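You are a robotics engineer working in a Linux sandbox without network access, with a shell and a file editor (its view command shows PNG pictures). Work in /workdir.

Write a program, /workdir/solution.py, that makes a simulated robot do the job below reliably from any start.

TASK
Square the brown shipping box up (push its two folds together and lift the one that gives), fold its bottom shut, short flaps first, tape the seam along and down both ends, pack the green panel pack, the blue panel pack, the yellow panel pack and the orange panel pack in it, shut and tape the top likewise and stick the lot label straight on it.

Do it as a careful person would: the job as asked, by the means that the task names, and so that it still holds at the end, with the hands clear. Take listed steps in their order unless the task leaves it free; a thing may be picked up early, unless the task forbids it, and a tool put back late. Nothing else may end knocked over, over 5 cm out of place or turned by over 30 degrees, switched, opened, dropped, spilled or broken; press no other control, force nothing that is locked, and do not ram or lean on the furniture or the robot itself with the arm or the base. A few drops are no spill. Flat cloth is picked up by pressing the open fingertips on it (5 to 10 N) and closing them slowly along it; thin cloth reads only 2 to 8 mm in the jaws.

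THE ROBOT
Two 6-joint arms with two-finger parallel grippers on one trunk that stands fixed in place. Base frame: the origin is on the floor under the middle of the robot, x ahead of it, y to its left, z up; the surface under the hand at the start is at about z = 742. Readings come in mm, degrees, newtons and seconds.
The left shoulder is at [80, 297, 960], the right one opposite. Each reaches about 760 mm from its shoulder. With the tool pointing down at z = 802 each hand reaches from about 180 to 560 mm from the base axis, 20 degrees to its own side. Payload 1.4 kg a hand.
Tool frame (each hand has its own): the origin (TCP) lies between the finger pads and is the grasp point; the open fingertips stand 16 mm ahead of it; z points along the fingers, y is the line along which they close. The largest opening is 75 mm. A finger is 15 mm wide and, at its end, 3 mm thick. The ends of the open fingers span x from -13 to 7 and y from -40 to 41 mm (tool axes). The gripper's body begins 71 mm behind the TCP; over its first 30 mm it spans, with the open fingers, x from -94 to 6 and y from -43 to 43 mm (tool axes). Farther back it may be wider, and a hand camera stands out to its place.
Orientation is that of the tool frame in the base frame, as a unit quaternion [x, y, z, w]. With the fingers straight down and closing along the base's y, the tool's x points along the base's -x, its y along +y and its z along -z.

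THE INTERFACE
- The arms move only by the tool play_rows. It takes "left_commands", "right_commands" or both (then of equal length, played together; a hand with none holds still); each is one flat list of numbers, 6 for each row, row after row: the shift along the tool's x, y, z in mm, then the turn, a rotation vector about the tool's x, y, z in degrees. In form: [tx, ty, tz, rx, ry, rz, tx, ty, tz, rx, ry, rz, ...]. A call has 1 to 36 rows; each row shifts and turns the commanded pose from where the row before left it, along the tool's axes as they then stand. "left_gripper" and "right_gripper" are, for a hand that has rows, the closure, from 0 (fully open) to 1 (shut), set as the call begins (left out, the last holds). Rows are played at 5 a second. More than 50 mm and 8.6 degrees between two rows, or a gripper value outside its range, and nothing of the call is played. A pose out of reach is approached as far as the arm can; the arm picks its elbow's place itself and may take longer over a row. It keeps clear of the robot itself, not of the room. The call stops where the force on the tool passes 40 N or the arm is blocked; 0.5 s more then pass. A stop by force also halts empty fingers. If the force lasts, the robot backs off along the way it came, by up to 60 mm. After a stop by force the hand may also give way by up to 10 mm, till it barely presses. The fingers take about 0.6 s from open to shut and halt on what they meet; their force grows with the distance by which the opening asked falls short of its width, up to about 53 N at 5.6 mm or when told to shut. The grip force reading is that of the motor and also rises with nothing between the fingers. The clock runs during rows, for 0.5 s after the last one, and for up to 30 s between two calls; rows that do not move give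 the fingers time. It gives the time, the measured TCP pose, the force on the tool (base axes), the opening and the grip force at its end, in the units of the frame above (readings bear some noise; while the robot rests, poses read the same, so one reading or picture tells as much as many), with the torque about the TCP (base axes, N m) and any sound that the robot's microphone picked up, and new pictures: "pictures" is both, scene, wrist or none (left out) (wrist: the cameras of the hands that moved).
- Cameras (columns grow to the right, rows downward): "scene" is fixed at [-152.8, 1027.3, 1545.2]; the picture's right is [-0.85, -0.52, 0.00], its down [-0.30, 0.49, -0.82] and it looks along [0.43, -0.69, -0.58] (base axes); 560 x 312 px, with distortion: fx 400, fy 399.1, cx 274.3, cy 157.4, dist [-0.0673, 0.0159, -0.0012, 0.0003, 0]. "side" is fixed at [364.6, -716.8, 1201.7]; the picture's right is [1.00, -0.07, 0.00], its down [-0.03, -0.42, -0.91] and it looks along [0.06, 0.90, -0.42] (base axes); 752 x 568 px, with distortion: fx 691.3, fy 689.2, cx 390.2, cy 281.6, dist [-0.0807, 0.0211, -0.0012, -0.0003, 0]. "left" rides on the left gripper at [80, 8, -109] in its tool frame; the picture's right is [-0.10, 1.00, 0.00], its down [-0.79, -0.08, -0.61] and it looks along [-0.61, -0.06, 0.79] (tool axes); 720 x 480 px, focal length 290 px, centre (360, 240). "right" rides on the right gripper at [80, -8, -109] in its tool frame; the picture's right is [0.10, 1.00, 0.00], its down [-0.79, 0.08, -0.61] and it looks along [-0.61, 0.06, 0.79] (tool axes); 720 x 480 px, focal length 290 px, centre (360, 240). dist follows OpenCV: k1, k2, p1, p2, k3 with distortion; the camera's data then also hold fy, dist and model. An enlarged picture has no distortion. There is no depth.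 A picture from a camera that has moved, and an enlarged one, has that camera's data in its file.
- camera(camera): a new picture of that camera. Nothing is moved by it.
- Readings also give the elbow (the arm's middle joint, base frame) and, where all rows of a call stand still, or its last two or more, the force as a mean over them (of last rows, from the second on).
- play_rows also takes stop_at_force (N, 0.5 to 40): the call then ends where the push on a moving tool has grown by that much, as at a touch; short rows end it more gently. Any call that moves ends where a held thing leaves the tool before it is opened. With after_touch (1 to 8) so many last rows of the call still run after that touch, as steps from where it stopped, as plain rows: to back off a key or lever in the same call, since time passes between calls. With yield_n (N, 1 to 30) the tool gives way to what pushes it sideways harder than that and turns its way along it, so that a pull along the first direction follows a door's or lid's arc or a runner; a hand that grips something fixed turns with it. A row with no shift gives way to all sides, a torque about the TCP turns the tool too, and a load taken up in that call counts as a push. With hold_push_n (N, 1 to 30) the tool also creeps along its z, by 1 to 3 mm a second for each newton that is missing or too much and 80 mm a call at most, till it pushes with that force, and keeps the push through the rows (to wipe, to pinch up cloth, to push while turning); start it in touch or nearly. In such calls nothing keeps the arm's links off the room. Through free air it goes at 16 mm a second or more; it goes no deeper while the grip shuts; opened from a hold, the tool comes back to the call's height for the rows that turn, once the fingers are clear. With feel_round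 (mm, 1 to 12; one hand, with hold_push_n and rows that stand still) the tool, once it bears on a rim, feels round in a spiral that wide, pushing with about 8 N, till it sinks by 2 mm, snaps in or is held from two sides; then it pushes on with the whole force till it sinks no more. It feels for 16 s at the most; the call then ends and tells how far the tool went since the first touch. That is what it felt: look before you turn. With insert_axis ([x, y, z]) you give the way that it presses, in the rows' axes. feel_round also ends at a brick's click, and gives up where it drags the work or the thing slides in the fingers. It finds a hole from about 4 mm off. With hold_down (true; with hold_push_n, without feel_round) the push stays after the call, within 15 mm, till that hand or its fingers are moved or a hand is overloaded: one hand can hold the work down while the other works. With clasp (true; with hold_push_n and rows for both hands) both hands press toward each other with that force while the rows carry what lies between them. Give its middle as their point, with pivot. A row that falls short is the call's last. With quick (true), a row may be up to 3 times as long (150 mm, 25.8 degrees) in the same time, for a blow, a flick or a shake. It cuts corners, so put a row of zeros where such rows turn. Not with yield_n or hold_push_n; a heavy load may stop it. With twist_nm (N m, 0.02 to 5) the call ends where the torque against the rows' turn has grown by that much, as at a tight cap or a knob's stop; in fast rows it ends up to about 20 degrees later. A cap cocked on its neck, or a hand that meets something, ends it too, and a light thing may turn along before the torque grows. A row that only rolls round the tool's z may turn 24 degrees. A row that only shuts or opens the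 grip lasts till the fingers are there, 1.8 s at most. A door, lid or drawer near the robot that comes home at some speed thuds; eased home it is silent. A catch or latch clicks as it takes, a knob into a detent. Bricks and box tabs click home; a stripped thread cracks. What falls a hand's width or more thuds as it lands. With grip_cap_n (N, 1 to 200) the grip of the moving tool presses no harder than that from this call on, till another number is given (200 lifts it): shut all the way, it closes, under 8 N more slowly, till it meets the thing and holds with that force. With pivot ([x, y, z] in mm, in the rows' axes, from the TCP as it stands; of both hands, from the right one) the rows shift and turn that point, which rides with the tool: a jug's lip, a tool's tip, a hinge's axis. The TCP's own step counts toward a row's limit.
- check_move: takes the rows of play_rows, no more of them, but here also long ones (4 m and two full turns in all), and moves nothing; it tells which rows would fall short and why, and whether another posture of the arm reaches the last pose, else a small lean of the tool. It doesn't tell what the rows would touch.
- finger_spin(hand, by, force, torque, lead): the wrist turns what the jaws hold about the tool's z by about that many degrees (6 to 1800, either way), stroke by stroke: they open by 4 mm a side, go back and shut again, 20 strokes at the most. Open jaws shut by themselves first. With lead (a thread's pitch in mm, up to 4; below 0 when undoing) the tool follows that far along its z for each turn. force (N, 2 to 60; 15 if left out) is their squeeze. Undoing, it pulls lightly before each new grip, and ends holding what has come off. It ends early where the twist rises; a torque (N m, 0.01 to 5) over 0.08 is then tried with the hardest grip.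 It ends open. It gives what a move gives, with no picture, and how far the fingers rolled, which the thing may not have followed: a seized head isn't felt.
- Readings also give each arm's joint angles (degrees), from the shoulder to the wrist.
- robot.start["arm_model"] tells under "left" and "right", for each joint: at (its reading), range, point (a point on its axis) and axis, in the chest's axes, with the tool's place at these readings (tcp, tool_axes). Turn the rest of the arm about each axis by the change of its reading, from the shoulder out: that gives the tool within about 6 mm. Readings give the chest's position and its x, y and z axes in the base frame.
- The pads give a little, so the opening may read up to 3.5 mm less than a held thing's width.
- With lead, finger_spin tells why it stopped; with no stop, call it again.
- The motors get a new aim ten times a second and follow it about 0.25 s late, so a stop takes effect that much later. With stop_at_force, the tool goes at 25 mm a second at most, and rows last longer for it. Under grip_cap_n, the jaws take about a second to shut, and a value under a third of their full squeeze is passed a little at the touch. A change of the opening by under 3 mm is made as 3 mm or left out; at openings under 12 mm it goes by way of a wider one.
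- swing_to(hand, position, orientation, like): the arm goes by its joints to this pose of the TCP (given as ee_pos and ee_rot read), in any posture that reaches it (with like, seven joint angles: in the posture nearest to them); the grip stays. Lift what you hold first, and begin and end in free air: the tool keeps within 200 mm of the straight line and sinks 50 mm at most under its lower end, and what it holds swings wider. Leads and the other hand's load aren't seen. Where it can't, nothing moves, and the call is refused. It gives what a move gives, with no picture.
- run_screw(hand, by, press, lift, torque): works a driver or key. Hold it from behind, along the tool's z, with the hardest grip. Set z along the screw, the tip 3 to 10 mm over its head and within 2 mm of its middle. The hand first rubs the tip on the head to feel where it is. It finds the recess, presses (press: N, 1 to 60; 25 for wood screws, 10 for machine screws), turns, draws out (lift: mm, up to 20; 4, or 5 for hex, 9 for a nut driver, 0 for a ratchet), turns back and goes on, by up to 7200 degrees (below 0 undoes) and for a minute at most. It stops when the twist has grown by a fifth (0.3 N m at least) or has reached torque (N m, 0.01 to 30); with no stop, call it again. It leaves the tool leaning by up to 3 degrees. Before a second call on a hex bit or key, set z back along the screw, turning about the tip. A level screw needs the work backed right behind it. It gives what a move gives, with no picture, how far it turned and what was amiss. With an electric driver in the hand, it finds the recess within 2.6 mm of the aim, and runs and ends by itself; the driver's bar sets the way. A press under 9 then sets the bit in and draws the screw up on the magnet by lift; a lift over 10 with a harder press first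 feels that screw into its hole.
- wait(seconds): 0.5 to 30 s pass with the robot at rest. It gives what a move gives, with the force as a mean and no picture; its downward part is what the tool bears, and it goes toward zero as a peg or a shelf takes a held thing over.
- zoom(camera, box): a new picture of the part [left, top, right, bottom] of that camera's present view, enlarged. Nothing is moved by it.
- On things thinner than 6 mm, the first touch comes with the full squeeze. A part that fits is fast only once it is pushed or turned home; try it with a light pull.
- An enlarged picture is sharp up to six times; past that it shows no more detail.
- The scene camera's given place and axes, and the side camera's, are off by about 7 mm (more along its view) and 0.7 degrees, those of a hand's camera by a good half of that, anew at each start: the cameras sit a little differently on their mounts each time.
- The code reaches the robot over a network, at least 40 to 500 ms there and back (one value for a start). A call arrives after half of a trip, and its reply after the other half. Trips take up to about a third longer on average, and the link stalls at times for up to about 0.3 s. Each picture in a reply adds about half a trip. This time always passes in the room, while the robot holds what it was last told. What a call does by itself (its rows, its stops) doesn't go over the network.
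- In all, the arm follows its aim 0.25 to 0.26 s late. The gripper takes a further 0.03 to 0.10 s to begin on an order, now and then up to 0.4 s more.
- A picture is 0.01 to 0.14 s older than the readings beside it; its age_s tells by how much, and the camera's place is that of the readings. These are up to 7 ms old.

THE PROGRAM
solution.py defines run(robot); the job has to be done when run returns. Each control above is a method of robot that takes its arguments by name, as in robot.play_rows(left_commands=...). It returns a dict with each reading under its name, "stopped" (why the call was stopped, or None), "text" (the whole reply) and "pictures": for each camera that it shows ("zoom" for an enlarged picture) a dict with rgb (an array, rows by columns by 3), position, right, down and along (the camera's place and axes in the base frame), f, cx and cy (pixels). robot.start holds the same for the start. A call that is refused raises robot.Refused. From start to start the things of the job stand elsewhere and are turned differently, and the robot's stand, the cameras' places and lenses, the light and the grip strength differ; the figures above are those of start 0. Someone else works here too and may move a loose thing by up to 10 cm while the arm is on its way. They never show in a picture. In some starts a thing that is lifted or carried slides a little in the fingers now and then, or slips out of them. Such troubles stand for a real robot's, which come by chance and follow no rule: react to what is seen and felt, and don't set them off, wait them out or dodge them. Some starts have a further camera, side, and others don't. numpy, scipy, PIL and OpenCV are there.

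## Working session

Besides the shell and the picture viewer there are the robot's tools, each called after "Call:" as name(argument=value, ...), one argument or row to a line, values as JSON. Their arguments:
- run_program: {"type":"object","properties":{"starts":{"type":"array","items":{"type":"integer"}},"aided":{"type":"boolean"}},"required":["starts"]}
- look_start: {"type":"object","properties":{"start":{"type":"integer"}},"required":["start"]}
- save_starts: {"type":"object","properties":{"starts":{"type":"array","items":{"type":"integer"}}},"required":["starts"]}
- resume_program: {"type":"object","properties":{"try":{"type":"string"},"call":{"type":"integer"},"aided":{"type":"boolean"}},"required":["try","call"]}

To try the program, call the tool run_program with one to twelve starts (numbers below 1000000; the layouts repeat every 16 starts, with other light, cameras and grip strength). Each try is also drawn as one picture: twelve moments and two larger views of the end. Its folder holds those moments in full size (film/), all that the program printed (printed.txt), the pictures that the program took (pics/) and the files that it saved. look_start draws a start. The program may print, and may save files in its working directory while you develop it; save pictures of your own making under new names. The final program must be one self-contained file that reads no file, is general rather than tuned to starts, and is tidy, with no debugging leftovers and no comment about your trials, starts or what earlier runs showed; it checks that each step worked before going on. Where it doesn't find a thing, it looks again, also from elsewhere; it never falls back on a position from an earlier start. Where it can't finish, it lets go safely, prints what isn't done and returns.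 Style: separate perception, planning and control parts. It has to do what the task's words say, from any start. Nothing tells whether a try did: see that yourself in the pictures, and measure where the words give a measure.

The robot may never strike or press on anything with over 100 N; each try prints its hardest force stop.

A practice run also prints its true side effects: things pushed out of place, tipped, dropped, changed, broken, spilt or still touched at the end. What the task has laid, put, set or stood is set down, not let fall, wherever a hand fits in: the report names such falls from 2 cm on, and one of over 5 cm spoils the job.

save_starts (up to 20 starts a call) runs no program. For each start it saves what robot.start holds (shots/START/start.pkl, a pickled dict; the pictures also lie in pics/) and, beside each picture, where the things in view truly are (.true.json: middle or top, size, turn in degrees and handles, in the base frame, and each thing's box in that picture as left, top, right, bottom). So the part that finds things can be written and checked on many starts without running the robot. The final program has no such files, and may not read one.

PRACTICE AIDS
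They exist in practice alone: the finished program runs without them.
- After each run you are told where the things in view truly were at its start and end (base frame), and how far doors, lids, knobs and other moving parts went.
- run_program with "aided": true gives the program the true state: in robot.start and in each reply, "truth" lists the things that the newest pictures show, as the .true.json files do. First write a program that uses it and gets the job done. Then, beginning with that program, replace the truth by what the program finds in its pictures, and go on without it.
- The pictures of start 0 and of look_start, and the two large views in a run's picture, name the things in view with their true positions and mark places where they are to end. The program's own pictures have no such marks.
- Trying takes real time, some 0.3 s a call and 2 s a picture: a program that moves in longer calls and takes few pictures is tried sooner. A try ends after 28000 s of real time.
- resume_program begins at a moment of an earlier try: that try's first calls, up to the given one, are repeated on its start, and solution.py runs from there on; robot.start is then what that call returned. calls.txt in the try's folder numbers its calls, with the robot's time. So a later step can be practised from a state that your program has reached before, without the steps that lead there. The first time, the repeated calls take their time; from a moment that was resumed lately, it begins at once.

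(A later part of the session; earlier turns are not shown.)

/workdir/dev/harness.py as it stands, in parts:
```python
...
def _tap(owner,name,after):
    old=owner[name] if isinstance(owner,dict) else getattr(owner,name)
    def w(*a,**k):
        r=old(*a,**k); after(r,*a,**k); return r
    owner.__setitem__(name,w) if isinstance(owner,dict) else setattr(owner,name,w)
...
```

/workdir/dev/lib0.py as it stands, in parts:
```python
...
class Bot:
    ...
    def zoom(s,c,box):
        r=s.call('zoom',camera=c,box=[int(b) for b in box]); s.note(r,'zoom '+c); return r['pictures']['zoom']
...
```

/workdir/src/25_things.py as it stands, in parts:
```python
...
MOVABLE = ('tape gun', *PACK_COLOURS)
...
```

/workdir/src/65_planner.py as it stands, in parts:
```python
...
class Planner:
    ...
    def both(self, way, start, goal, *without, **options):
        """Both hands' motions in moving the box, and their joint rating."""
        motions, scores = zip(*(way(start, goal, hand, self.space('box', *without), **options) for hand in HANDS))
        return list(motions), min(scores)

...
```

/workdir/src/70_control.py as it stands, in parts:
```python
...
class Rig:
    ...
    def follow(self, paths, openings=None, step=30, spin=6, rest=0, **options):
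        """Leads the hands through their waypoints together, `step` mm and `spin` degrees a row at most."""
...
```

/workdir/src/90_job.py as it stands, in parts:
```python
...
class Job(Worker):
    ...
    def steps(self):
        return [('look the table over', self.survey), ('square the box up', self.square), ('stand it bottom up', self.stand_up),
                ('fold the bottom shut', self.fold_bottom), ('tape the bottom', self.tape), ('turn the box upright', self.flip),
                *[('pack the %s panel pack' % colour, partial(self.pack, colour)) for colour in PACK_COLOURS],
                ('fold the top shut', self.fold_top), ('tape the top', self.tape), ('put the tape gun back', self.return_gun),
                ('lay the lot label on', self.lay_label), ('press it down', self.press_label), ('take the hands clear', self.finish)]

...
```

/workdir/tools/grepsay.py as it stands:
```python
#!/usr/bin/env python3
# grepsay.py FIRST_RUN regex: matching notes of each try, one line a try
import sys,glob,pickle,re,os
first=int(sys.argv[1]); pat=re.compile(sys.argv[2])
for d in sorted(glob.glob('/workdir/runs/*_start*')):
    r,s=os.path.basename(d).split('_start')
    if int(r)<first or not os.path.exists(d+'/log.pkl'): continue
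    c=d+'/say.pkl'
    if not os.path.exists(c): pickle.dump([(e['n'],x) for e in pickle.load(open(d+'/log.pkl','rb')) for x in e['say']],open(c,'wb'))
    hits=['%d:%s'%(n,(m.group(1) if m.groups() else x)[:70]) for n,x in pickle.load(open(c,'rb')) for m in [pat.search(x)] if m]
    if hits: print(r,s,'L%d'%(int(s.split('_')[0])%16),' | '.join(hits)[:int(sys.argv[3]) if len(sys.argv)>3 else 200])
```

```bash
cd /workdir && cat src/25_things.py src/47_scene.py src/45_fitting.py
```

```text
# ======================================================================================
# The things of the job
# ======================================================================================

# The flat or lying box has its frame on the mat under the middle of the lower long wall, the standing box in the
# middle of its upper rim; x runs along the long walls to the robot's right.
HALF_LENGTH, HALF_WIDTH, WALL, FLAP, BOARD = 113.0, 78.0, 101.0, 76.0, 3.5
LONG_WALL, SHORT_WALL, HALF_SLEEVE = 220.0, 150.0, WALL / 2 + FLAP
SHORT_HINGE, LONG_HINGE = 111.5, 76.5
UPRIGHT_RIM, UPTURNED_RIM = MAT_Z + WALL + 1, MAT_Z + WALL + FLAP
PACK_COLOURS = ('green', 'blue', 'yellow', 'orange')
MOVABLE = ('tape gun', *PACK_COLOURS)
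PACK_SIZES = ((82, 46, 40), (82, 40, 46), (46, 40, 82))      # as it lies, fallen on its side, standing on end
LABEL_SIZE, LABEL_Z = (60, 90, 0), 815.0      # the label's y runs from its free end into the feeder
LABEL_PINCH = vec(0, -35, 0)
GUN_Z = 769.0       # the gun's frame lies in the middle of its handle, with x toward its nose
GUN_HUB, GUN_ROLLER = vec(130, 27, 0), vec(231, -32, 0)
CARD_LEAN, CARD_WIDTH, CARD_HEIGHT = 31.0, 440.0, 330.0


def title(name):
    return name + ' panel pack' * (name in PACK_COLOURS)


def cuboid(size, centre=(0, 0, 0)):
    return np.array(list(itertools.product((-.5, .5), repeat=3))) * size + centre


def disc(radius, centre):
    return np.array([radius * level(a) for a in range(0, 360, 20)]) + centre


class Block:
    """A box-shaped obstacle."""

    def __init__(self, pose, size, centre=(0, 0, 0)):
        self.pose, self.half = pose @ Pose(centre), np.asarray(size, float) / 2

    def corners(self):
        return self.pose @ cuboid(2 * self.half)


class Shape:
    """How a thing looks: `layers(*joints)` gives its convex parts, as arrays of corners, for each colour."""

    def __init__(self, layers, joints=(), spreads=()):
        self.layers = layers if callable(layers) else partial(dict, layers)
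        self.joints, self.spreads = np.array(joints, float), np.array(spreads, float)


def sleeve_layers(angle):
    wall = cuboid((LONG_WALL + BOARD * sind(angle), 2 * HALF_SLEEVE, BOARD), (0, 0, BOARD / 2))
    return {'card': [np.vstack([wall, wall + SHORT_WALL * vec(cosd(angle), 0, sind(angle)) + EZ * BOARD])]}


def box_layers(depth, shear, *flaps):
    """The standing box with this shear and these angles of its left, right, near and far flaps."""
    parts = [cuboid((LONG_WALL + BOARD, SHORT_WALL + 2 * BOARD, depth), (0, 0, -depth / 2))]
    for inward, angle in zip((EX, -EX, EY, -EY), flaps):
        width, hinge = (SHORT_WALL, -inward * LONG_WALL / 2 - EZ * 4) if inward[0] else (LONG_WALL, -inward * LONG_HINGE)
        frame = Pose(hinge, axes(EZ * cosd(angle) + inward * sind(angle), np.cross(EZ, inward)))
        parts.append(frame @ cuboid((width - 6, BOARD, FLAP), (0, 0, FLAP / 2)))
    return {'card': [part + np.outer(part[:, 1], (sind(shear), cosd(shear) - 1, 0)) for part in parts]}


class Thing:
    """A loose thing: how it looks and lies, its bulk as blocks and as spheres in its own frame, and where it is."""

    def __init__(self, name, shape, z, yaws, bulk, spheres=None, weight=0, centre=(0, 0, 0), variants=()):
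        self.name, self.shape, self.z, self.yaws, self.bulk = name, shape, z, yaws, bulk
        self.spheres, self.weight, self.centre, self.variants = spheres, weight, centre, variants
        self.size, self.pose, self.source, self.joints = vec(*bulk[0][0]), None, None, shape.joints

    def blocks(self, pose=None):
        return [Block(pose or self.pose, size, centre) for size, centre in self.bulk]


def placed_spheres(pose, spheres):
    return np.column_stack([pose @ spheres[:, :3], spheres[:, 3]])


def sleeve(angle=2.0, spread=40):
    """The box lying on a long wall, its end walls raised by this angle."""
    lean, height = SHORT_WALL * cosd(angle), SHORT_WALL * sind(angle) + 2 * BOARD
    bulk = [((LONG_WALL + abs(lean) + 2 * BOARD, 2 * HALF_SLEEVE, height), (lean / 2, 0, height / 2))]
    return Thing('box', Shape(sleeve_layers, [angle], [spread]), MAT_Z, range(-135, -44, 5), bulk,
                 variants=[partial(sleeve, other) for other in (2, 30, 60, 90) if spread])


def standing_box(rim, short=0, long=0, spread=25, variants=None):
    """The box standing with its upper rim at this height and its upper flaps folded in by these angles."""
    depth, above = rim - MAT_Z, FLAP * cosd(min(short, long)) + 1
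    shape = Shape(partial(box_layers, depth), [0, short, short, long, long], [3] + [spread] * 4)
    bulk = [((2 * HALF_LENGTH, 2 * HALF_WIDTH, depth + above), (0, 0, (above - depth) / 2))]
    return Thing('box', shape, rim, range(-160, 20, 6), bulk,
                 variants=variants or [partial(standing_box, rim, *flaps) for flaps in ((0, 0), (70, 48), (90, 90))])


def pack(colour, size=PACK_SIZES[0]):
    """A pack about the middle of its top; the green one stands out from the table by its label, or else by its lighter top."""
    length, width, height = size
    body, label = [cuboid(size, (0, 0, -height / 2))], [cuboid((73, 19, 0))]
    if size == PACK_SIZES[0]:
        layers = {'label on green': label} if colour == 'green' else {colour: body, 'neutral': label}
    else:
        layers = {colour: [cuboid((length, width, 0))] if colour == 'green' else body}
    centres = np.vstack([cuboid(vec(*size) - 22), cuboid((0, width - 22, height - 22))[:4]]) - EZ * height / 2
    return Thing(colour, Shape(layers), TABLE_Z + height, range(0, 180, 10), [(size, (0, 0, -height / 2))],
                 np.column_stack([centres, [14] * 12]), .8, (0, 0, -height / 2),
                 [partial(pack, colour, other) for other in PACK_SIZES if other != size])


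def tape_gun():
    handle = np.vstack([cuboid((126, 21, 22)), cuboid((119, 14, 30))]) + EX * 5.5
    bulk = [((130, 24, 44), (5, 0, -7)), ((40, 56, 30), (55, 4, -14)), ((108, 108, 58), GUN_HUB), ((62, 70, 56), (214, -10, -1))]
    spheres = ([(x, 0, 0, 18) for x in (-45, -20, 5, 30, 55)] + [(x, y, z, 16) for x, y in ((200, -10), (232, -28)) for z in (-16, 0, 16)]
               + [(*(GUN_HUB + 30 * level(a) + EZ * z), 24) for a in range(0, 360, 60) for z in (-8, 8)])
    return Thing('tape gun', Shape({'red': [handle, disc(36, GUN_HUB + EZ * 24)]}), GUN_Z, range(0, 360, 6), bulk,
                 np.array(spheres, float), 4.4, (102, 15, -2))


def lot_label():
    """The label, with the feeder that it lies on as part of its bulk."""
    return Thing('lot label', Shape({'white': [cuboid(LABEL_SIZE)]}), LABEL_Z, range(-180, 0, 10),
                 [((122, 120, 75), (0, 38, -38)), ((60, 90, 2), (0, 0, 0))],
                 np.array([(x, y, -4, 17) for x in (-15, 15) for y in (-28, 0, 28)], float))


# ======================================================================================
# Perception: the table and what lies on it
# ======================================================================================

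SURVEY_POSTURES = [[-15, -8, 103, 85, 90, -15], [-15, 10, 87, 70, 88, -10], [35, 16, 80, 82, 90, 22], [40, -6, 103, 84, 90, 40]]
FURNITURE = [Block(Pose((500, 0, TABLE_Z - 100)), (1400, 2400, 200)), Block(Pose((0, 0, 826)), (338, 880, 82))]
NOT_YET_SEEN = [Block(Pose((615, 0, 885), turn(EY, CARD_LEAN)), (12, 1460, 340)), Block(Pose((500, 0, 790)), (700, 1400, 100))]


class Scene(dict):
    """The loose things by name, the table's outline and the fixed obstacles."""

    def __init__(self):
        super().__init__((thing.name, thing) for thing in (sleeve(spread=0), tape_gun(), lot_label(), *map(pack, PACK_COLOURS)))
        self.fixed, self.table = FURNITURE + NOT_YET_SEEN, None

    def put(self, thing, pose):
        self[thing.name], thing.pose = thing, pose
        return thing

    def blocks(self, *without):
        return self.fixed + [block for name, thing in self.items() if thing.pose and name not in without for block in thing.blocks()]

    def inset(self, points):
        """How far the outermost of these points lies inside the table's edge."""
        return min(cv2.pointPolygonTest(self.table, (float(x), float(y)), True) for x, y, *_ in points)

    def holds(self, sighting):
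        return self.table is None or self.inset([sighting.pose.p]) > -5


def find_card(points):
    """The leaning instruction card, as the plane that most of the scene points above the table lie on."""
    points = points[(points[:, 2] > TABLE_Z + 20) & (points[:, 2] < TABLE_Z + 300) & (np.abs(points[:, 1]) < 600)]
    most, card = 0, None
    for yaw in range(-35, 36):
        R = turn(EZ, yaw) @ turn(EY, CARD_LEAN)
        depth, across, _ = (points @ R).T
        near = np.abs(depth - np.arange(-100, 500, 3)[:, None]) < 5
        on = near[near.sum(1).argmax()]
        if on.sum() > most:
            middle = R @ vec(depth[on].mean(), np.percentile(across[on], (2, 98)).mean(), 0)
            most, card = on.sum(), Pose(middle + R[:, 2] * (TABLE_Z - middle[2]) / R[2, 2], R)
    if most < 30:
        raise Failure('the instruction card is not found')
    return Block(card, (60, CARD_WIDTH + 30, CARD_HEIGHT), (28, 0, CARD_HEIGHT / 2))


def find_table(views):
    """The outline of the table top, as a convex polygon."""
    green = cv2.morphologyEx((Chart.votes(views, 'table', TABLE_Z) > .2).astype(np.uint8), cv2.MORPH_OPEN, np.ones((3, 3)))
    count, labels = cv2.connectedComponents(green)
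    pieces = [Chart.points(0)[labels == k][:, :2] for k in range(1, count)]
    pieces = [piece for piece in pieces if len(piece) > 100 and np.abs(piece[:, 1]).min() < 500]
    if not pieces:
        raise Failure('the table is not found')
    return cv2.convexHull(np.vstack(pieces).astype(np.float32))[:, 0]


def recognise(thing, views, scene):
    """Looks for a thing where it was, then round about, anywhere and in its other forms; gives it and its sighting, or None."""
    guesses, found = [], []
    if thing.pose:
        sighting = fit_shape(thing.shape, views, at_height(thing.pose, thing.z))
        if sighting.sound(.8):
            return thing, sighting
        guesses = [sighting.pose] + [thing.pose.moved(70 * level(bearing)) for bearing in range(0, 360, 60)]
        found = [(thing, sighting)]
    for form in [thing] + [variant() for variant in thing.variants]:
        found.append((form, search_shape(form.shape, views, form.z, form.yaws, guesses)))
        if found[-1][1].sound(.8) and scene.holds(found[-1][1]):
            break

    def trust(item):
        form, sighting = item
        before = thing.pose or sighting.pose
        turned = abs(wrap(sighting.pose.yaw - before.yaw, form.yaws.stop - form.yaws.start))
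        return sighting.share - .04 * (form is not thing) - .1 * (before.gap(sighting.pose)[0] > 120) - .41 * (turned > 100)
    found = [(form, sighting) for form, sighting in found
             if sighting.sound() and scene.holds(sighting) and (form is thing or sighting.length > 340)]
    return max((item for item in found if trust(item) > .6), key=trust, default=None)


def height_error(scene, views):
    """By how much the calibrated arms see the things on the table too high."""
    free = ON_TABLE + (0, 0, 5, 0, 0, 0)
    errors = [fit_shape(thing.shape, views, thing.pose, free).pose.p[2] - thing.z for thing in scene.values() if thing.pose]
    return float(np.median(errors or 0))


def long_flap_angles(box):
    """How far each hand's long flap is seen to be folded in; one that only leans a little has not been creased."""
    return {hand: angle * (angle > 25) for hand, angle in zip(('right', 'left'), box.joints[3:])}


TAPE_CONTRAST = .12


def patch_tint(view, centre, u, v):
    """The hue of a small rectangle with these half sides, or None where it is hidden or seen edge on."""
    points = centre + np.array([a * u + b * v for a in np.linspace(-1, 1, 9) for b in np.linspace(-1, 1, 9)])
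    if view.sample(view.clear, points).min() > .9 and unit(view.pose.p - centre) @ unit(np.cross(u, v)) > .3:
        return np.array([np.median(view.sample(tint, points)) for tint in view.tints[:2]])


def tape_contrasts(box, views):
    """How the hue along the tape's way, from one end wall to the other, differs from the card beside it; NaN where unseen."""
    stations = [((x, 0, 2), EX) for x in np.linspace(-96, 96, 9)] + [((end * HALF_LENGTH, 0, -28), -end * EZ) for end in (-1, 1)]
    contrasts = []
    for point, along in stations:
        rows = [[patch_tint(view, box @ (point + EY * y), box.R @ along * 9, box.R[:, 1] * 9) for y in (-12, 12, -44, 44)] for view in views]
        contrasts.append(max((np.linalg.norm(row[k] - row[k + 2]) for row in rows for k in (0, 1)
                              if row[k] is not None and row[k + 2] is not None), default=np.nan))
    return np.array(contrasts)


def moved_to(thing, views, scene):
    """The new place of a thing, if these views show that it has been shifted."""
    sighting = fit_shape(thing.shape, views, thing.pose)
    if not sighting.sound(.7, 5):
        sighting = search_shape(thing.shape, views, thing.z, thing.yaws)
    shifted = sighting.sound(.8) and scene.holds(sighting) and 18 < thing.pose.gap(sighting.pose)[0] < 130
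    return at_height(sighting.pose, thing.z) if shifted else None


def seen_grip(thing, grip, view):
    """The grip in which a hand's own view shows what it held in this grip; None if that is askew, or if the gun droops."""
    nearest = {colour: [max((grip.inv() @ part for part in parts), key=lambda part: part[:, 0].mean())]
               for colour, parts in thing.shape.layers().items()}
    is_pack = thing.name in PACK_COLOURS
    sighting = fit_shape(Shape(nearest), [view], view.tool, vec(12, 1, 4 if is_pack else 10, 0, 0, 0))
    shift = view.tool.inv() @ sighting.pose
    return grip @ shift.inv() if (sighting.share > .35 if is_pack else sighting.share > .7 and shift.p[2] < 5) else None


def shows_pack(views, colour, box, top):
    """Whether a pack's colour shows inside the open box, where the pack would have its top at this height."""
    points = at_height(box, top) @ np.array(list(itertools.product(range(-104, 105, 4), range(-68, 69, 4), [0])))
    shade = {'green': 'table', 'orange': 'deep orange'}.get(colour, colour)
    return any(view.sample(view.masks[shade] * view.clear, points).sum() * 16 > 800 for view in views)


def label_twist(label, views, expected):
    """How a pinched label is shifted and turned in its plane from this pose; None if it is not seen there."""
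    pinch = Pose(LABEL_PINCH)
    sighting = max((fit_shape(label.shape, views, expected @ pinch @ Pose(R=turn(EZ, twist) @ turn(EX, -4)) @ pinch.inv(), vec(8, 8, 4, 6, 4, 10))
                    for twist in (0, -10, 10)), key=lambda sighting: sighting.share)
    offset = expected.inv() @ sighting.pose
    return flat_pose(offset.p * (1, 1, 0), offset.yaw) if sighting.share > .55 else None


# ======================================================================================
# Perception: fitting shapes to coloured outlines
# ======================================================================================

ON_TABLE = vec(60, 60, 1.5, 0, 0, 30)       # how far a thing may have shifted and turned, in its own axes


class Sighting:
    """A fitted pose and joints, the share and length of the outline that agree with them, and their uncertainty."""

    def __init__(self, pose, joints, share, length, doubt):
        self.pose, self.joints, self.share, self.length, self.doubt = pose, joints, share, length, doubt

    def sound(self, share=.6, doubt=3.0):
        return self.share >= share and self.doubt <= doubt and self.length > 100


def outline_samples(view, parts, known):
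    """Points on the visible outline of a union of convex parts: their weights on the corners, and the mm that each stands for."""
    pixels, depths = view.project(np.vstack(parts))
    starts = np.cumsum([0] + [len(part) for part in parts])
    hulls = [start + cv2.convexHull(pixels[start:end].astype(np.float32), returnPoints=False)[:, 0]
             for start, end in zip(starts, starts[1:]) if depths[start:end].min() > 10]
    covered = np.zeros_like(known)
    weights, lengths = [np.zeros((0, len(pixels)))], []
    for hull in hulls:
        cv2.fillConvexPoly(covered, np.round(np.clip(pixels[hull], -9000, 9000)).astype(np.int32), 1)
        for i, j in zip(hull, np.roll(hull, 1)):
            length = np.linalg.norm(pixels[i] - pixels[j]) * np.sqrt(depths[i] * depths[j]) / view.f
            count = int(np.clip(length / 7, 1, 16))
            part = (np.arange(count) + .5) / count
            weights.append(np.zeros((count, len(pixels))))
            weights[-1][:, i], weights[-1][:, j] = part, 1 - part
            lengths += [length / count] * count
    weights = np.vstack(weights)
    seen = view.sample(known * (1 - cv2.erode(covered, np.ones((5, 5)))), weights @ np.vstack(parts)) > .9
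    return weights[seen], np.array(lengths)[seen]


def fit_shape(shape, views, guess, spread=ON_TABLE, scales=(25, 15, 8, 5, 3, 2, 1.5, 1.5), tolerance=3):
    """Moves a shape from a guessed pose until its outlines lie on those in the views."""
    spreads = np.r_[spread, shape.spreads]
    basis = np.diag(spreads)[spreads > 0]

    def placed(state):
        change = state @ basis
        pose, joints = guess @ Pose(change[:3], from_rotvec(change[3:6])), shape.joints + change[6:]
        return pose, joints, {colour: [pose @ part for part in parts] for colour, parts in shape.layers(*joints).items()}

    state, probe = np.zeros(len(basis)), np.diag(.4 / spreads[spreads > 0])
    for scale in scales:
        variants = [placed(state + change)[2] for change in np.vstack([0 * state, probe])]
        misses, lengths = [], []
        for colour, parts in variants[0].items():
            corners = np.array([np.vstack(variant[colour]) for variant in variants])
            for view in views:
                distance, known = view.outline(colour)
                weights, length = outline_samples(view, parts, known)
                misses.append(view.sample(distance, weights @ corners) * view.project(weights @ corners[0])[1] / view.f)
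                lengths.append(length)
        misses, lengths = np.hstack(misses), np.concatenate(lengths)
        slopes = (misses[1:] - misses[0]) / np.diag(probe)[:, None]
        weighted = slopes * lengths / 30 / (1 + (misses[0] / scale) ** 2) ** 2 / (scale / 1.5) ** 2
        covariance = np.linalg.inv(weighted @ slopes.T + np.eye(len(state)))
        state = state - covariance @ (weighted @ misses[0] + state)
    agreeing = lengths @ (np.abs(misses[0]) < tolerance)
    doubt = np.sqrt(np.diag(basis.T @ covariance @ basis)[:6].max())
    return Sighting(*placed(state)[:2], agreeing / max(lengths.sum(), 1), agreeing, doubt)


class Chart:
    """A top view of the table's reachable part, as a grid of cells."""

    CELL, ORIGIN, CELLS = 4.0, vec(80, -900), (200, 450)

    @classmethod
    def points(cls, z):
        cells = np.moveaxis(np.indices(cls.CELLS), 0, -1)
        return np.dstack([cls.ORIGIN + cls.CELL * cells, np.full(cls.CELLS, z)])

    @classmethod
    def votes(cls, views, colour, z):
        """For each cell at this height, from -1 to 1, how far the views agree that it has this colour."""
        points = cls.points(z)
        total, count = 0, .3
        for view in views:
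            known = view.known(colour)
            total += view.sample(known * (2 * view.masks[colour].astype(np.float32) - 1), points)
            count += view.sample(known, points)
        return total / count


def likely_poses(shape, views, z, yaws, count=9):
    """The places on the table where a shape's top view matches the colours best."""
    layers = shape.layers(*shape.joints)
    reach = int(max(np.linalg.norm(np.vstack(parts)[:, :2], axis=1).max() for parts in layers.values()) / Chart.CELL) + 5
    scores = np.zeros((len(yaws),) + Chart.CELLS, np.float32)
    for weight, (colour, parts) in zip((1, .6), layers.items()):
        low, high = np.percentile(parts[0][:, 2], (0, 100)) + z
        votes = np.min([Chart.votes(views, colour, height) for height in ((low, high) if high - low > 90 else (high,))], axis=0)
        for score, yaw in zip(scores, yaws):
            inside = np.zeros((2 * reach + 1,) * 2, np.float32)
            for part in parts:
                cells = (flat_pose((0, 0, 0), yaw) @ part)[:, 1::-1] / Chart.CELL + reach
                cv2.fillConvexPoly(inside, cv2.convexHull(np.round(cells).astype(np.int32)), 1)
            rim = cv2.dilate(inside, np.ones((7, 7))) - inside
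            score += weight * cv2.filter2D(votes, -1, inside / inside.sum() - rim / rim.sum(), borderType=cv2.BORDER_CONSTANT)
    poses = []
    for _ in range(count):
        k, i, j = np.unravel_index(scores.argmax(), scores.shape)
        poses.append(flat_pose((*(Chart.ORIGIN + Chart.CELL * vec(i, j)), z), yaws[k]))
        scores[:, max(i - 6, 0):i + 7, max(j - 6, 0):j + 7] = -9
    return poses


def best_sighting(sightings):
    return max(sightings, key=lambda s: s.share * min(1, 3 / s.doubt) * s.length ** .2)


def search_shape(shape, views, z, yaws, guesses=()):
    """Finds a shape anywhere on the table."""
    sightings = []
    for pose in [at_height(guess, z) for guess in guesses] + likely_poses(shape, views, z, yaws):
        sightings.append(fit_shape(shape, views, pose))
        sighting = best_sighting(sightings)
        if len(sightings) >= len(guesses) + 3 and sighting.sound(.75):
            break
    return best_sighting([sighting, fit_shape(shape, views, sighting.pose)])
```

```bash
cd /workdir && cat tools/tr.py | head -60; python3 tools/tr.py 87 149 100 135 -t box | cut -c1-260
```

```text
#!/usr/bin/env python3
# tr.py RUN START [from [to]] [-a] [-t name,name]: trace of a run (RUN 0 = dry); default only calls with news
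import sys,glob,pickle,numpy as np
a=[x for x in sys.argv[1:]]; allc='-a' in a; names=[]
if '-t' in a: i=a.index('-t'); names=a[i+1].split(','); del a[i:i+2]
hands='-h' in a
a=[x for x in a if x[0]!='-']
d=glob.glob(('/tmp/dry' if int(a[0])==0 else '/workdir/runs')+f'/{int(a[0]):03d}_start{a[1]}')[0]; L=pickle.load(open(d+'/log.pkl','rb'))
def num(x,end=0):
    if x[0]!='@': return int(x)
    return next((e['n'] for e in L if any(s.startswith(f'STEP {int(x[1:])+end} ') for s in e['say'])),9999)
lo=num(a[2]) if len(a)>2 else 0; hi=num(a[3],1) if len(a)>3 else 9999
def box(T):
    if 'box' not in T: return ''
    g=lambda n:'%.0f'%T['box '+n]['now'] if 'box '+n in T else '?'
    b=T['box']; o='box(%.0f,%.0f,%.0f)y%.0f t%.0f'%(*b['centre'],b['yaw'],b['tilt'])
    if 'box back wall' in T and b['tilt']>45: o='mid(%.0f,%.0f,%.0f)y%.0f t%.0f'%(*(np.add(b['centre'],T['box back wall']['centre'])/2),b['yaw'],b['tilt'])
    return o+' w'+g('right wall')+' B'+'/'.join(g(s+' bottom flap') for s in('left','right','front','back'))+' T'+'/'.join(g(s+' top flap') for s in('left','right','front','back'))
def thing(T,n): return ' '.join('%s(%.0f,%.0f,%.0f)y%.0f t%.0f'%(n,*(t.get('handles') or [t['centre']])[0],t['yaw'],t['tilt']) for k,t in T.items() if n in k and 'yaw' in t and 'centre' in t)
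last=None
_p=print; _n=[0]
def print(*x):
    _n[0]+=1
    if _n[0]>70: _p('...'); sys.exit()
    _p(' '.join(map(str,x))[:190])
for e in L:
    if not lo<=e['n']<=hi: continue
    st=' '.join(box(e['truth']) if n=='box' else thing(e['truth'],n) for n in names or ['box'])
    snd=[f'{k}:{str(v)[:70]}' for k,v in e.items() if 'sound' in k or 'reach' in k or k=='stopped' and v]
    say=[s for s in e['say'] if allc or not s.startswith('need look')]
    if allc or st!=last or snd or say or e.get('cpu',0)>8:
        h=' '.join('%s%s F%s w%s'%(k[0],np.round(e[k+'_ee_pos']).astype(int).tolist(),np.round(e[k+'_force']).astype(int).tolist(),e[k+'_width']) for k in('left','right') if k+'_commands' in e['args']).replace(', ',',') if hands else ''
        print(e['n'],'%.0fs'%e.get('time',0),'>'.join(e['where'][-3:]),''.join(k[0].upper() for k in e['args'] if 'commands' in k),'cpu%.0f'%e['cpu'] if e.get('cpu',0)>2 else '',h,st if st!=last else '',*snd)
        if say: print('      ',' | '.join(s.replace('overshoot ','ov ') for s in say)) if len(say)<3 else [print('      ',s) for s in say]
    last=st
100 256s square>raise_fold R   box(485,-24,744)y-88 t0 w88 B0/-0/0/0 T0/-0/0/0
104 262s square>see_box>watch_box    
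       see box [483.5 -20.  740.3] -88.4 [87.3] share 0.99 doubt 0.48 | STEP 2 stand it bottom up
108 267s stand_up>see_box>watch_box    
       see box [483.8 -20.2 740.2] -88.2 [87.5] share 0.98 doubt 0.44 | need stand the box up 20.0
112 283s move_box>perform>confirm_box    
       conf [488.3 -22.7 743.3] -89.1 [85.1] share 0.91 doubt 2.45
113 293s stand_up>move_box>perform LR   mid(530,-6,822)y-84 t178 w85 B-0/-0/0/0 T0/-0/0/1
114 298s face>go>travel L   mid(525,-7,820)y-84 t180 w84 B-0/-0/0/-1 T0/-0/0/1
117 302s stand_up>see_box>watch_box    
       see box [526.3 -11.8 739.1] -84.1 [95.8] share 0.84 doubt 0.41 | PRINT Trying again: the box has not stood up.
122 312s stand_up>see_box>watch_box    
       see box [525.2 -10.9 739.5] -84.3 [95.8] share 0.94 doubt 0.5 | need stand the box up 14.83
126 325s move_box>perform>confirm_box    
       conf [529.6 -13.1 743.1] -83.9 [99.8] share 0.9 doubt 1.63
127 336s stand_up>move_box>perform LR   mid(423,-2,868)y-91 t90 w87 B-0/-0/0/-1 T0/-0/0/1
131 345s stand_up>see_box>watch_box    
       see box [422.5   2.6 916.8] -91.0 [-1.  -2.5 -3.9  0.  -2.6] share 0.97 doubt 0.99 | STEP 3 fold the bottom shut
135 349s box_on_spot>see_box>watch_box    
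       see box [421.8   2.5 917.3] -90.5 [-1.2 -3.1 -3.5  0.  -2.6] share 0.95 doubt 0.86
```

```bash
cd /workdir && cat tools/lib.py; ls runs | tail -14; ls runs/087_start149 runs/087_start149/film
```

```text
# offline helpers: exec the src modules, load logs, build Views
import glob,pickle,sys,os,json,time
for _f in sorted(glob.glob('/workdir/src/*.py')): exec(compile(open(_f).read(),_f,'exec'))
np.set_printoptions(precision=1, suppress=True, linewidth=200)
from PIL import Image
def load(run,start='*'):
    return pickle.load(open(glob.glob(f'/workdir/runs/{int(run):03d}_start{start}')[0]+'/log.pkl','rb'))
def arms_of(errors):
    arms={h:Arm(h) for h in HANDS}
    for h in HANDS: arms[h].errors=np.array(errors[h],float)
    return arms
def views_of(log,arms=None):
    """{call: View} for hand pictures and their zooms"""
    arms=arms or arms_of(log[-1]['errors']); out={}; last=None
    for k,e in enumerate(log):
        if 'left_joint angles' in e: last=e
        elif last is None: last=e['read']
        for c,p in (e.get('pictures') or {}).items():
            h=c if c in HANDS else None
            if c=='zoom':
                h=[h for h in HANDS if np.linalg.norm(np.array(p['position'])-last[h+'_ee_pos'])<150]; h=h[0] if h else None
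            if h: out[(e.get('n',k),c)]=View(p,arms[h],np.array(last[h+'_joint angles'])[[0,1,3,4,5,6]],last[h+'_width'])
    for a in arms.values():
        g=[v.rgb[400:450,200:500].mean((0,1)) for (n,c),v in out.items() if v.arm is a and c!='zoom']
        if g: a.grey=np.mean(g,0)
    return out
def ortho(view,frame,xr,yr,res=.5):
    xs=np.arange(*xr,res); ys=np.arange(yr[1],yr[0],-res); X,Y=np.meshgrid(xs,ys)
    px,d=view.project(frame@np.stack([X,Y,0*X],-1)); px[d<5]=-10
    return cv2.remap(view.rgb,px.astype(np.float32),None,cv2.INTER_LINEAR)
def grid(img,xr,yr,res=.5,step=20):
    img=img.copy()
    for x in range(int(np.ceil(xr[0]/step))*step,int(xr[1]),step):
        c=int((x-xr[0])/res); img[::3,c]=(0,255,255); cv2.putText(img,str(x),(c+1,10),0,.33,(255,255,0))
    for y in range(int(np.ceil(yr[0]/step))*step,int(yr[1]),step):
        r=int((yr[1]-y)/res)-1; img[r,::3]=(0,255,255); cv2.putText(img,str(y),(0,r-1),0,.33,(255,255,0))
    return img
def sheet(imgs,cols,out='/workdir/view/m.png',w=None):
    if w: imgs=[cv2.resize(i,(w,int(i.shape[0]*w/i.shape[1])),interpolation=cv2.INTER_AREA) for i in imgs]
    imgs=[np.dstack([i]*3) if i.ndim==2 else i for i in imgs]
    H=max(i.shape[0] for i in imgs); W=max(i.shape[1] for i in imgs); rows=-(-len(imgs)//cols)
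    M=np.zeros((H*rows,W*cols,3),np.uint8)
    for k,i in enumerate(imgs): M[H*(k//cols):H*(k//cols)+i.shape[0],W*(k%cols):W*(k%cols)+i.shape[1]]=i
    Image.fromarray(M).save(out)
def triangulate(pairs):
    A=np.zeros((3,3)); b=np.zeros(3)
    for v,px in pairs:
        d=v.rays(px); P=np.eye(3)-np.outer(d,d); A+=P; b+=P@v.pose.p
    p=np.linalg.solve(A,b); return p,[round(float(np.linalg.norm(v.project(p)[0]-px)),1) for v,px in pairs]
def draw(view,shape,s,img=None,col=(255,0,255)):
    img=view.rgb.copy() if img is None else img
    for parts in shape.layers(*s.joints).values():
        for p in parts:
            px,d=view.project(s.pose@p)
            if d.min()>10: cv2.polylines(img,[cv2.convexHull(np.round(px*8).astype(np.int32))],True,col,1,cv2.LINE_AA,3)
    return img
MC=dict(table=(0,70,40),neutral=(110,110,110),green=(0,255,0),card=(200,160,110),red=(255,0,0),orange=(255,128,0),yellow=(255,255,0),blue=(0,80,255),white=(255,255,255))
def classes(v):
    im=np.zeros_like(v.rgb)
    for k,c in MC.items(): im[v.masks[k]>0]=c
    im[v.clear==0]//=3; return im
import io,zlib
class Spy: pass
def thaw(b,reading=None):
    class U(pickle.Unpickler):
        def persistent_load(s,n): return reading if n=='<reading>' else None if n[0]=='<' else globals()[n]
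    return U(io.BytesIO(zlib.decompress(b))).load()
def entry(log,n): return [e for e in log if e['n']==n][0] if n>=0 else log[n]
def job_at(log,n): e=entry(log,n); return thaw(e['job'],e)
def pics(log,lo=0,hi=9999,arms=None):
    """new-style log -> list of Views (with .n, .truth)"""
    arms=arms or job_at(log,-1).rig.arms; out=[]
    for e in log:
        for v in e['views'] if lo<=e['n']<=hi else ():
            out.append(View(dict(v['picture'],rgb=cv2.imdecode(v['picture']['rgb'],1)),arms[v['hand']],v['q'],v['opening'],v['torques'],v['screens'].astype(float))); out[-1].n=e['n']; out[-1].truth=e['truth']
    return out
def tagged(v,img=None):
    img=(v.rgb if img is None else img).copy(); cv2.putText(img,'%d %s'%(v.n,v.arm.hand[0]),(5,470),0,1,(255,255,0),2); return img
085_start147
086_start147
087_start148
087_start149
087_start151
087_start152
087_start153
087_start155
087_start156
087_start157
087_start159
087_start160
087_start162
087_start163
runs/087_start149:
calls.txt
film
film.png
log.pkl
pics
printed.txt
solution.py

runs/087_start149/film:
00_0s.png
01_418s.png
02_701s.png
03_854s.png
04_962s.png
05_1016s.png
06_1142s.png
07_1251s.png
08_1285s.png
09_1320s.png
10_1358s.png
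11_1431s.png
```

```bash
cd /workdir && python3 tools/grepsay.py 75 'PRINT' 110 | cut -c1-150 | awk '{$1=$1};1' | head -120; cat dev/x2.py dev/x3.py; cat dev/harness.py
```

```text
075 81 L1 560:PRINT reached step 15 t 1188.5
075 82 L2 310:PRINT Trying again: there is no room or reach to turn the box over. | 315:PRINT Trying again: there is no
075 84 L4 108:PRINT Trying again: the grip on the blue panel pack missed. | 112:PRINT Trying again: there is no room or
075 86 L6 569:PRINT reached step 15 t 1111.9
075 89 L9 87:PRINT Trying again: the grip on the green panel pack missed. | 255:PRINT Trying again: a move was stopped i
075 90 L10 102:PRINT Trying again: the orange panel pack is not to be seen. | 233:PRINT Trying again: the box has moved.
075 92 L12 98:PRINT Trying again: the box has moved. | 168:PRINT Trying again: a move was stopped in row 8 (right hand):
075 93 L13 220:PRINT Trying again: the roller finds nothing to press on. | 566:PRINT Trying again: the tape gun does not
076 90 L10 269:PRINT 14.25 [451.1 33.6 742. ] [425. -20. 742.] -92.86 | 269:PRINT EXC step 2 Setback('a move was refused
077 90 L10 269:PRINT 14.25 [451.1 33.6 742. ] [425. -20. 742.] -92.86
078 90 L10 269:PRINT 13.96 [451.1 33.6 742. ] [425. -20. 742.] -92.86
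079 84 L4 122:PRINT Trying again: there is no room or reach to grip the blue panel p | 129:PRINT Trying again: there is
081 84 L4 134:PRINT Trying again: a move was stopped in row 4 (left hand): the held | 192:PRINT Trying again: the box h
083 100 L4 126:PRINT Trying again: a move was stopped in row 4 (left hand): the held | 683:PRINT reached step 15 t 1350.
083 101 L5 257:PRINT Trying again: something has been moved. | 510:PRINT Trying again: the tape gun has slid in the finge
083 103 L7 170:PRINT Trying again: there is no room or reach to stand the box up. | 184:PRINT Trying again: there is no r
083 104 L8 598:PRINT reached step 15 t 1088.0
083 106 L10 144:PRINT Trying again: the long flaps are blocked. | 405:PRINT Trying again: the blue panel pack is not seen
083 108 L12 638:PRINT reached step 15 t 1455.0
083 109 L13 581:PRINT Trying again: a move was out of reach. | 582:PRINT Trying again: a move was out of reach. | 587:PRIN
083 110 L14 62:PRINT Trying again: the grip on the yellow panel pack missed. | 79:PRINT Trying again: a move was stopped i
083 111 L15 192:PRINT Trying again: the tape gun has slid in the fingers. | 583:PRINT Trying again: the tape gun has slid
083 96 L0 351:PRINT Trying again: a move was stopped in row 6 (right hand): the held | 396:PRINT Trying again: a move wa
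083 98 L2 616:PRINT reached step 15 t 1147.8
083 99 L3 330:PRINT Trying again: the green panel pack does not stay put. | 373:PRINT Trying again: the green panel pack
084 132 L4 136:PRINT Trying again: a move was stopped in row 4 (left hand): the held | 234:PRINT Trying again: the blue
084 134 L6 306:PRINT Trying again: a move was stopped in row 7 (left hand): the held | 440:PRINT Trying again: a move wa
084 135 L7 159:PRINT Trying again: the grip on the blue panel pack missed. | 173:PRINT Trying again: the grip on the blue
084 137 L9 115:PRINT Trying again: a move was stopped in row 4 (right hand): the forc | 320:PRINT Trying again: a move wa
084 138 L10 641:PRINT reached step 16 t 1284.0
084 139 L11 634:PRINT reached step 16 t 1212.5
084 141 L13 282:PRINT Trying again: a move was stopped in row 7 (left hand): the held | 323:PRINT Trying again: the grip
084 142 L14 649:PRINT reached step 16 t 1347.5
084 144 L0 578:PRINT reached step 16 t 1163.0
084 145 L1 261:PRINT Trying again: something has been moved. | 597:PRINT reached step 16 t 1088.5
084 146 L2 648:PRINT reached step 16 t 1219.0
084 147 L3 308:PRINT Trying again: a move was out of reach. | 309:PRINT Trying again: there is no room or reach to push t
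085 147 L3 309:PRINT Trying again: a move was out of reach. | 310:PRINT Trying again: there is no room or reach to push t
086 147 L3 357:PRINT done
087 148 L4 260:PRINT Trying again: something holds the left arm back. | 282:PRINT Trying again: something has been moved.
087 149 L5 117:PRINT Trying again: the box has not stood up. | 631:PRINT reached step 16 t 1430.7
087 151 L7 291:PRINT Trying again: the roller finds nothing to press on. | 293:PRINT Trying again: a move was stopped in
087 152 L8 299:PRINT Trying again: there is no room or reach to turn the box over. | 317:PRINT Trying again: there is no
087 153 L9 635:PRINT reached step 16 t 1169.9
087 155 L11 629:PRINT reached step 16 t 1105.5
087 156 L12 653:PRINT reached step 16 t 1357.0
087 157 L13 593:PRINT reached step 16 t 1196.7
087 159 L15 602:PRINT reached step 16 t 1387.3
087 160 L0 591:PRINT reached step 16 t 1263.7
087 162 L2 311:PRINT Trying again: the box has not turned over. | 371:PRINT Trying again: the green panel pack does not g
087 163 L3 372:PRINT Trying again: a move was stopped in row 6 (left hand): the held | 657:PRINT reached step 16 t 1388.
def peek(cam='scene',at=(394,-40,930),half=75):
    p=SPY.camera(camera=cam)['pictures'][cam]
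    d=np.array(at)-p['position']; z=d@p['along']; c=p['cx']+p['f']*(d@p['right'])/z; r=p['cy']+p['f']*(d@p['down'])/z
    h=p['f']*half*3/z
    SPY.zoom(camera=cam,box=[int(c-h),int(r-h*.8),int(c+h),int(r+h*.8)])
def main(job):
    rig=job.rig; box=job.scene['box'].pose
    peek()
    steady = need(*job.plan.steadying(box, rig.loads['right']), 'hold the box for taping').steps
    rig.move('left', seam_hold(box), seam_hold(box, 30), step=12)
    peek()
    say('grip',rig.loads['right'].grip.p, to_rotvec(rig.loads['right'].grip.R@WORK_GRIP.R.T))
    g=seen_grip(rig.loads['right'].thing, rig.loads['right'].grip, *rig.look('right')); say('now',g and (g.p,to_rotvec(g.R@WORK_GRIP.R.T)))
    global ROWS_PER_CALL
    ROWS_PER_CALL=5
    _tap(Rig,'call',lambda r,*a,**k:peek())
    rig.travel('left', steady[0], job.scene.blocks(), 0)
def main(job):
    job.plan.missed=[]
    steps=job.steps()
    for k in range(SPY.step,LAST+1):
        SPY.step=k; say('STEP',k,steps[k][0]); SPY.snap(); job.persist(steps[k][1])
    print('done')


# ---------------------------------------------------------------- development harness
import pickle, time, traceback, io, sys, zlib
np.set_printoptions(precision=1, suppress=True, linewidth=200)
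class _P(pickle.Pickler):
    def persistent_id(s,o):
        if isinstance(o,Spy): return '<robot>'
        if isinstance(o,dict) and 'left_ee_pos' in o: return '<reading>'
        if isinstance(o,View): return '<view>'
        n=getattr(o,'__name__',None) if callable(o) else None
        return n if n and globals().get(n) is o else None
def freeze(o):
    f=io.BytesIO(); _P(f).dump(o); return zlib.compress(f.getvalue())
def thaw(b,spy=None,reading=None):
    class U(pickle.Unpickler):
        def persistent_load(s,n): return spy if n=='<robot>' else reading if n=='<reading>' else None if n=='<view>' else globals()[n]
    return U(io.BytesIO(zlib.decompress(b))).load()
class Spy:
    def __init__(s,robot):
        s.r=robot; s.start=robot.start; s.Refused=robot.Refused; s.n=0; s.log=[]; s.truth={}; s.cpu=time.process_time(); s.job=None
        if RESUME: s.n=RESUME['n']; s.truth=RESUME['truth']
        s.note(robot.start,'start',{})
    def note(s,r,what,kw):
        for t in r.get('truth') or []:
            k=t['name'].replace('brown shipping ','')
            if s.truth.get(k)!=t: s.truth[k]=t
        e={k:v for k,v in {**(s.job.rig.reading if s.job and what in('camera','zoom') else {}),**r}.items() if k not in('truth','pictures','text','arm_model') and 'chest' not in k}
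        f=sys._getframe(); where=[]
        while f:
            if f.f_globals is globals() and f.f_code.co_name not in("note","call","f","run",'persist','play','follow','move','sweep','<lambda>','w','<module>','<listcomp>'): where.append(f.f_code.co_name)
            f=f.f_back
        e.update(n=s.n,what=what,truth=dict(s.truth),fresh=[t['name'].replace('brown shipping ','') for t in r.get('truth') or []],args={k:(len(v)//6 if 'commands' in k else v) for k,v in kw.items()},where=where[::-1],say=[],views=[])
        s.log.append(e)
    def snap(s):
        if s.job: s.log[-1].update(job=freeze(s.job),step=s.step)
    def __getattr__(s,name):
        def f(**kw):
            cpu=time.process_time()-s.cpu
            if 'job' not in s.log[-1]: s.snap()
            r=getattr(s.r,name)(**kw); s.n+=1; s.note(r,name,kw); s.log[-1]['cpu']=cpu; s.cpu=time.process_time()
            return r
        return f
def say(*a): SPY.log[-1]['say'].append(' '.join(str(round(x,2) if isinstance(x,float) else x) for x in a))
def _tap(owner,name,after):
    old=owner[name] if isinstance(owner,dict) else getattr(owner,name)
    def w(*a,**k):
        r=old(*a,**k); after(r,*a,**k); return r
    owner.__setitem__(name,w) if isinstance(owner,dict) else setattr(owner,name,w)
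def _keep(r,v,picture,arm,q,opening,torques=0,screens=()):
    if type(SPY.r).__name__=='Mock': return
    jpg=cv2.imencode('.jpg',v.rgb,[cv2.IMWRITE_JPEG_QUALITY,93,cv2.IMWRITE_JPEG_SAMPLING_FACTOR,cv2.IMWRITE_JPEG_SAMPLING_FACTOR_444])[1]
    SPY.log[-1]['views'].append(dict(picture=dict(picture,rgb=jpg),hand=arm.hand,q=q,opening=opening,torques=torques,screens=np.float32(screens)))
def _print(*a): say('PRINT',*a); sys.stdout.write('[%d] %s\n'%(SPY.n,' '.join(map(str,a))[:130]))
def run(robot):
    global SPY, print
    SPY=spy=Spy(robot); print=_print
    _tap(View,'__init__',_keep)
    if robot.start.get('truth'): _tap(Rig,'look',lambda r,*a:spy.step and spy.camera(camera='scene'))
    _tap(globals(),'recognise',lambda r,t,*a,**k:say('see',t.name,*((r[1].pose.p,round(r[1].pose.yaw,1),r[1].joints,'share',float(r[1].share),'doubt',float(r[1].doubt)) if r else('NOT FOUND',))))
    _tap(globals(),'fit_shape',lambda r,*a,**k:sys._getframe(2).f_code.co_name.startswith(('confirm','check')) and say('conf',r.pose.p,round(r.pose.yaw,1),r.joints,'share',float(r.share),'doubt',float(r.doubt)))
    _tap(globals(),'need',lambda r,c,score,what,*a:say('need',what,float(score)))
    _tap(Rig,'overshoot',lambda r,g,h:say('overshoot',h,float(r)))
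    _tap(Worker,'check_load',lambda r,w,h:say('load',r,w.rig.loads[h].grip.p))
    job=thaw(RESUME['job'],spy,dict(RESUME['read'],text='')) if RESUME else Job(spy)
    job.rig.last=dict.fromkeys(HANDS); spy.job=job; steps=job.steps(); spy.step=FIRST if FIRST is not None else RESUME['step'] if RESUME else 0
    try:
        if 'main' in globals(): return main(job)
        while spy.step<min(len(steps),LAST+1):
            say('STEP',spy.step,steps[spy.step][0]); spy.snap()
            job.persist(steps[spy.step][1]); spy.step+=1
        spy.snap()
        print('reached step',spy.step,'t',job.rig.reading['time'])
    except Exception as e:
        say(traceback.format_exc()[-1500:] if not isinstance(e,Failure) else '')
        print('EXC step',spy.step,repr(e)[:100]); print([f'{f.name}:{f.lineno}' for f in traceback.extract_tb(e.__traceback__)][-5:])
        if type(robot).__name__=='Mock' and not isinstance(e,Failure): raise
    finally:
        if 'job' not in spy.log[-1]: spy.snap()
        pickle.dump(spy.log,open('log.pkl','wb'))
```

```bash
cd /workdir && cat > dev/x4.py <<'E'
def peek(cam='scene',at=(420,-10,880),half=85):
    p=SPY.camera(camera=cam)['pictures'][cam]
    d=np.array(at)-p['position']; z=d@p['along']; c=p['cx']+p['f']*(d@p['right'])/z; r=p['cy']+p['f']*(d@p['down'])/z
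    h=p['f']*half*3/z
    SPY.zoom(camera=cam,box=[int(c-h),int(r-h*.8),int(c+h),int(r+h*.8)])
def slow(rows):
    global ROWS_PER_CALL
    ROWS_PER_CALL=rows
    _tap(Rig,'call',lambda r,*a,**k:peek())
def main(job):
    way={2:job.plan.roll,5:job.plan.flip}[SPY.step]
    motions=job.plan.both(way,job.scene['box'].pose,job.spot,*MOVABLE)[0]
    slow(4)
    job.rig.follow({m.hand:m.steps[1:] for m in motions},step=10)
E
python3 tools/tr.py 87 162 @5 @5 -t box -a -h | cut -c1-200 | head -60; ./build.py 87_149:112 dev/x4.py
```

```text
281 655s tape    mid(375,-34,868)y-47 t90 w87 B94/94/90/90 T0/-0/-1/2
       STEP 5 turn the box upright | need look at the work 20.0
282 657s face>go>travel L  l[311,62,1010] F[-1,2,-2] w74.2 
       need look at the work 20.0
283 659s face>go>travel R  r[321,-125,1013] F[3,1,1] w74.8 mid(375,-34,868)y-47 t90 w87 B94/94/90/90 T0/-0/0/2
284 660s see_box>watch_box>look LR  l[311,62,1010] F[-2,1,0] w74.2 r[321,-125,1013] F[1,0,1] w74.8 
285 660s flip>see_box>watch_box    
       see box [374.6 -33.4 919.2] -46.7 [ 1.7 90.  90.  92.  90.9] share 0.97 doubt 0.6 | need turn the box 18.61
286 663s go>travel>grip L  l[311,62,1010] F[-1,0,0] w0.0 
287 667s perform>go>travel L  l[304,109,904] F[-1,1,-1] w0.0 
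288 672s perform>go>travel R  r[429,-180,906] F[-2,0,-1] w0.0 
289 673s perform>confirm_box>look LR  l[305,110,904] F[0,0,0] w0.0 r[429,-180,906] F[-1,0,0] w0.0 
290 673s turn_box>perform>confirm_box    
       conf [375.  -33.9 919.8] -46.5 [ 2.1 90.  90.  92.  90.3] share 1.0 doubt 0.66
291 680s flip>turn_box>perform LR  l[428,109,905] F[1,0,0] w0.0 r[308,-177,903] F[-1,0,0] w0.0 mid(360,-33,868)y-94 t90 w87 B94/94/90/90 T0/-0/0/2
       need look at the work 20.0
292 685s face>go>travel L  l[316,68,1011] F[2,-1,1] w74.8 
       need look at the work 20.0
293 690s face>go>travel R  r[323,-123,1010] F[2,1,3] w0.0 
294 692s go>travel>grip R  r[323,-122,1011] F[0,0,-1] w74.8 
295 693s see_box>watch_box>look LR  l[315,67,1010] F[0,1,-1] w74.8 r[323,-122,1011] F[1,1,1] w74.8 
296 693s turn_box>see_box>watch_box    
       see box [356.7 -32.9 920.5] -93.6 [ 2.1 90.  90.  89.6 92.4] share 0.92 doubt 0.97 | need turn the box over 1.77
297 697s go>travel>grip L  l[315,67,1011] F[0,0,0] w0.0 
298 702s perform>go>travel L  l[362,122,845] F[1,1,2] w0.0 
299 708s perform>go>travel R  r[346,-187,832] F[0,-1,2] w0.0 
300 709s perform>confirm_box>look LR  l[362,122,845] F[0,1,0] w0.0 r[344,-186,830] F[1,0,0] w0.0 mid(360,-33,868)y-94 t90 w87 B94/94/90/90 T0/-0/0/1
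301 709s move_box>perform>confirm_box    
       conf [357.2 -32.3 921.2] -93.2 [ 4.3 90.  90.  90.4 94.1] share 1.0 doubt 0.9
302 719s flip>move_box>perform LR  l[388,91,885] F[1,9,-2] w0.0 r[355,-164,880] F[-3,-10,-1] w0.0 mid(386,-41,844)y-98 t119 w87 B92/93/90/90 T0/-0/0/1
303 723s flip>move_box>perform LR  l[393,113,836] F[-1,-1,0] w0.0 r[360,-189,830] F[-1,3,3] w0.0 mid(374,-40,794)y-97 t90 w87 B92/93/90/90 T0/-0/0/1
       need look at the work 20.0
304 727s face>go>travel L  l[318,60,1012] F[-1,0,-2] w0.0 
305 728s go>travel>grip L  l[318,60,1014] F[0,0,0] w75.0 
       need look at the work 20.0
306 732s face>go>travel R  r[326,-126,1010] F[-1,-1,0] w0.0 
307 734s go>travel>grip R  r[326,-127,1011] F[0,0,0] w74.8 
308 735s see_box>watch_box>look LR  l[318,60,1014] F[0,0,0] w75.0 r[326,-127,1011] F[0,0,-1] w74.8 
309 735s flip>see_box>watch_box    
       see box [370.7 -36.8 843.6] -97.3 [-0.9 -2.8 -2.5  5.8 -2. ] share 0.98 doubt 0.81
310 737s flip>look LR  l[318,60,1014] F[0,0,-1] w75.0 r[326,-127,1011] F[-1,-1,0] w74.8 
311 737s flip    
       PRINT Trying again: the box has not turned over.
312 740s recover LR  l[309,73,1056] F[0,0,-1] w75.0 r[317,-140,1054] F[-1,0,0] w74.8 
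       need look at the work 20.0
313 742s face>go>travel L  l[310,65,1010] F[3,-1,1] w75.0 
       need look at the work 20.0
314 743s face>go>travel R  r[318,-125,1010] F[2,1,2] w74.8 
315 744s see_box>watch_box>look LR  l[310,65,1010] F[1,0,0] w75.0 r[318,-125,1010] F[2,0,1] w74.8 
316 744s flip>see_box>watch_box    
       see box [371.1 -37.9 919.9] -97.3 [-1.  90.  90.  91.  92.8] share 0.92 doubt 0.73 | need slide the box back 20.0
317 748s go>travel>grip L  l[310,65,1010] F[0,0,0] w0.0 
318 752s perform>go>travel L  l[387,115,844] F[-2,1,1] w0.0 
319 754s go>travel>grip R  r[317,-127,1010] F[-2,0,0] w0.0 
320 758s perform>go>travel R  r[344,-185,839] F[-2,1,2] w0.0 
321 759s perform>confirm_box>look LR  l[387,115,844] F[0,0,1] w0.0 r[344,-185,839] F[0,0,0] w0.0 
322 759s move_box>perform>confirm_box    
       conf [372.9 -38.9 919.8] -97.6 [ -3.2  90.   90.   89.4 100. ] share 1.0 doubt 0.73
323 765s slide_box_back>move_box>perform LR  l[392,111,846] F[-1,-1,0] w0.0 r[358,-186,840] F[0,0,1] w0.0 mid(384,-40,794)y-97 t90 w87 B92/92/90/90 T0/-0/0/1
       need look at the work 20.0
resume 087_start149 call 112 step 2
```

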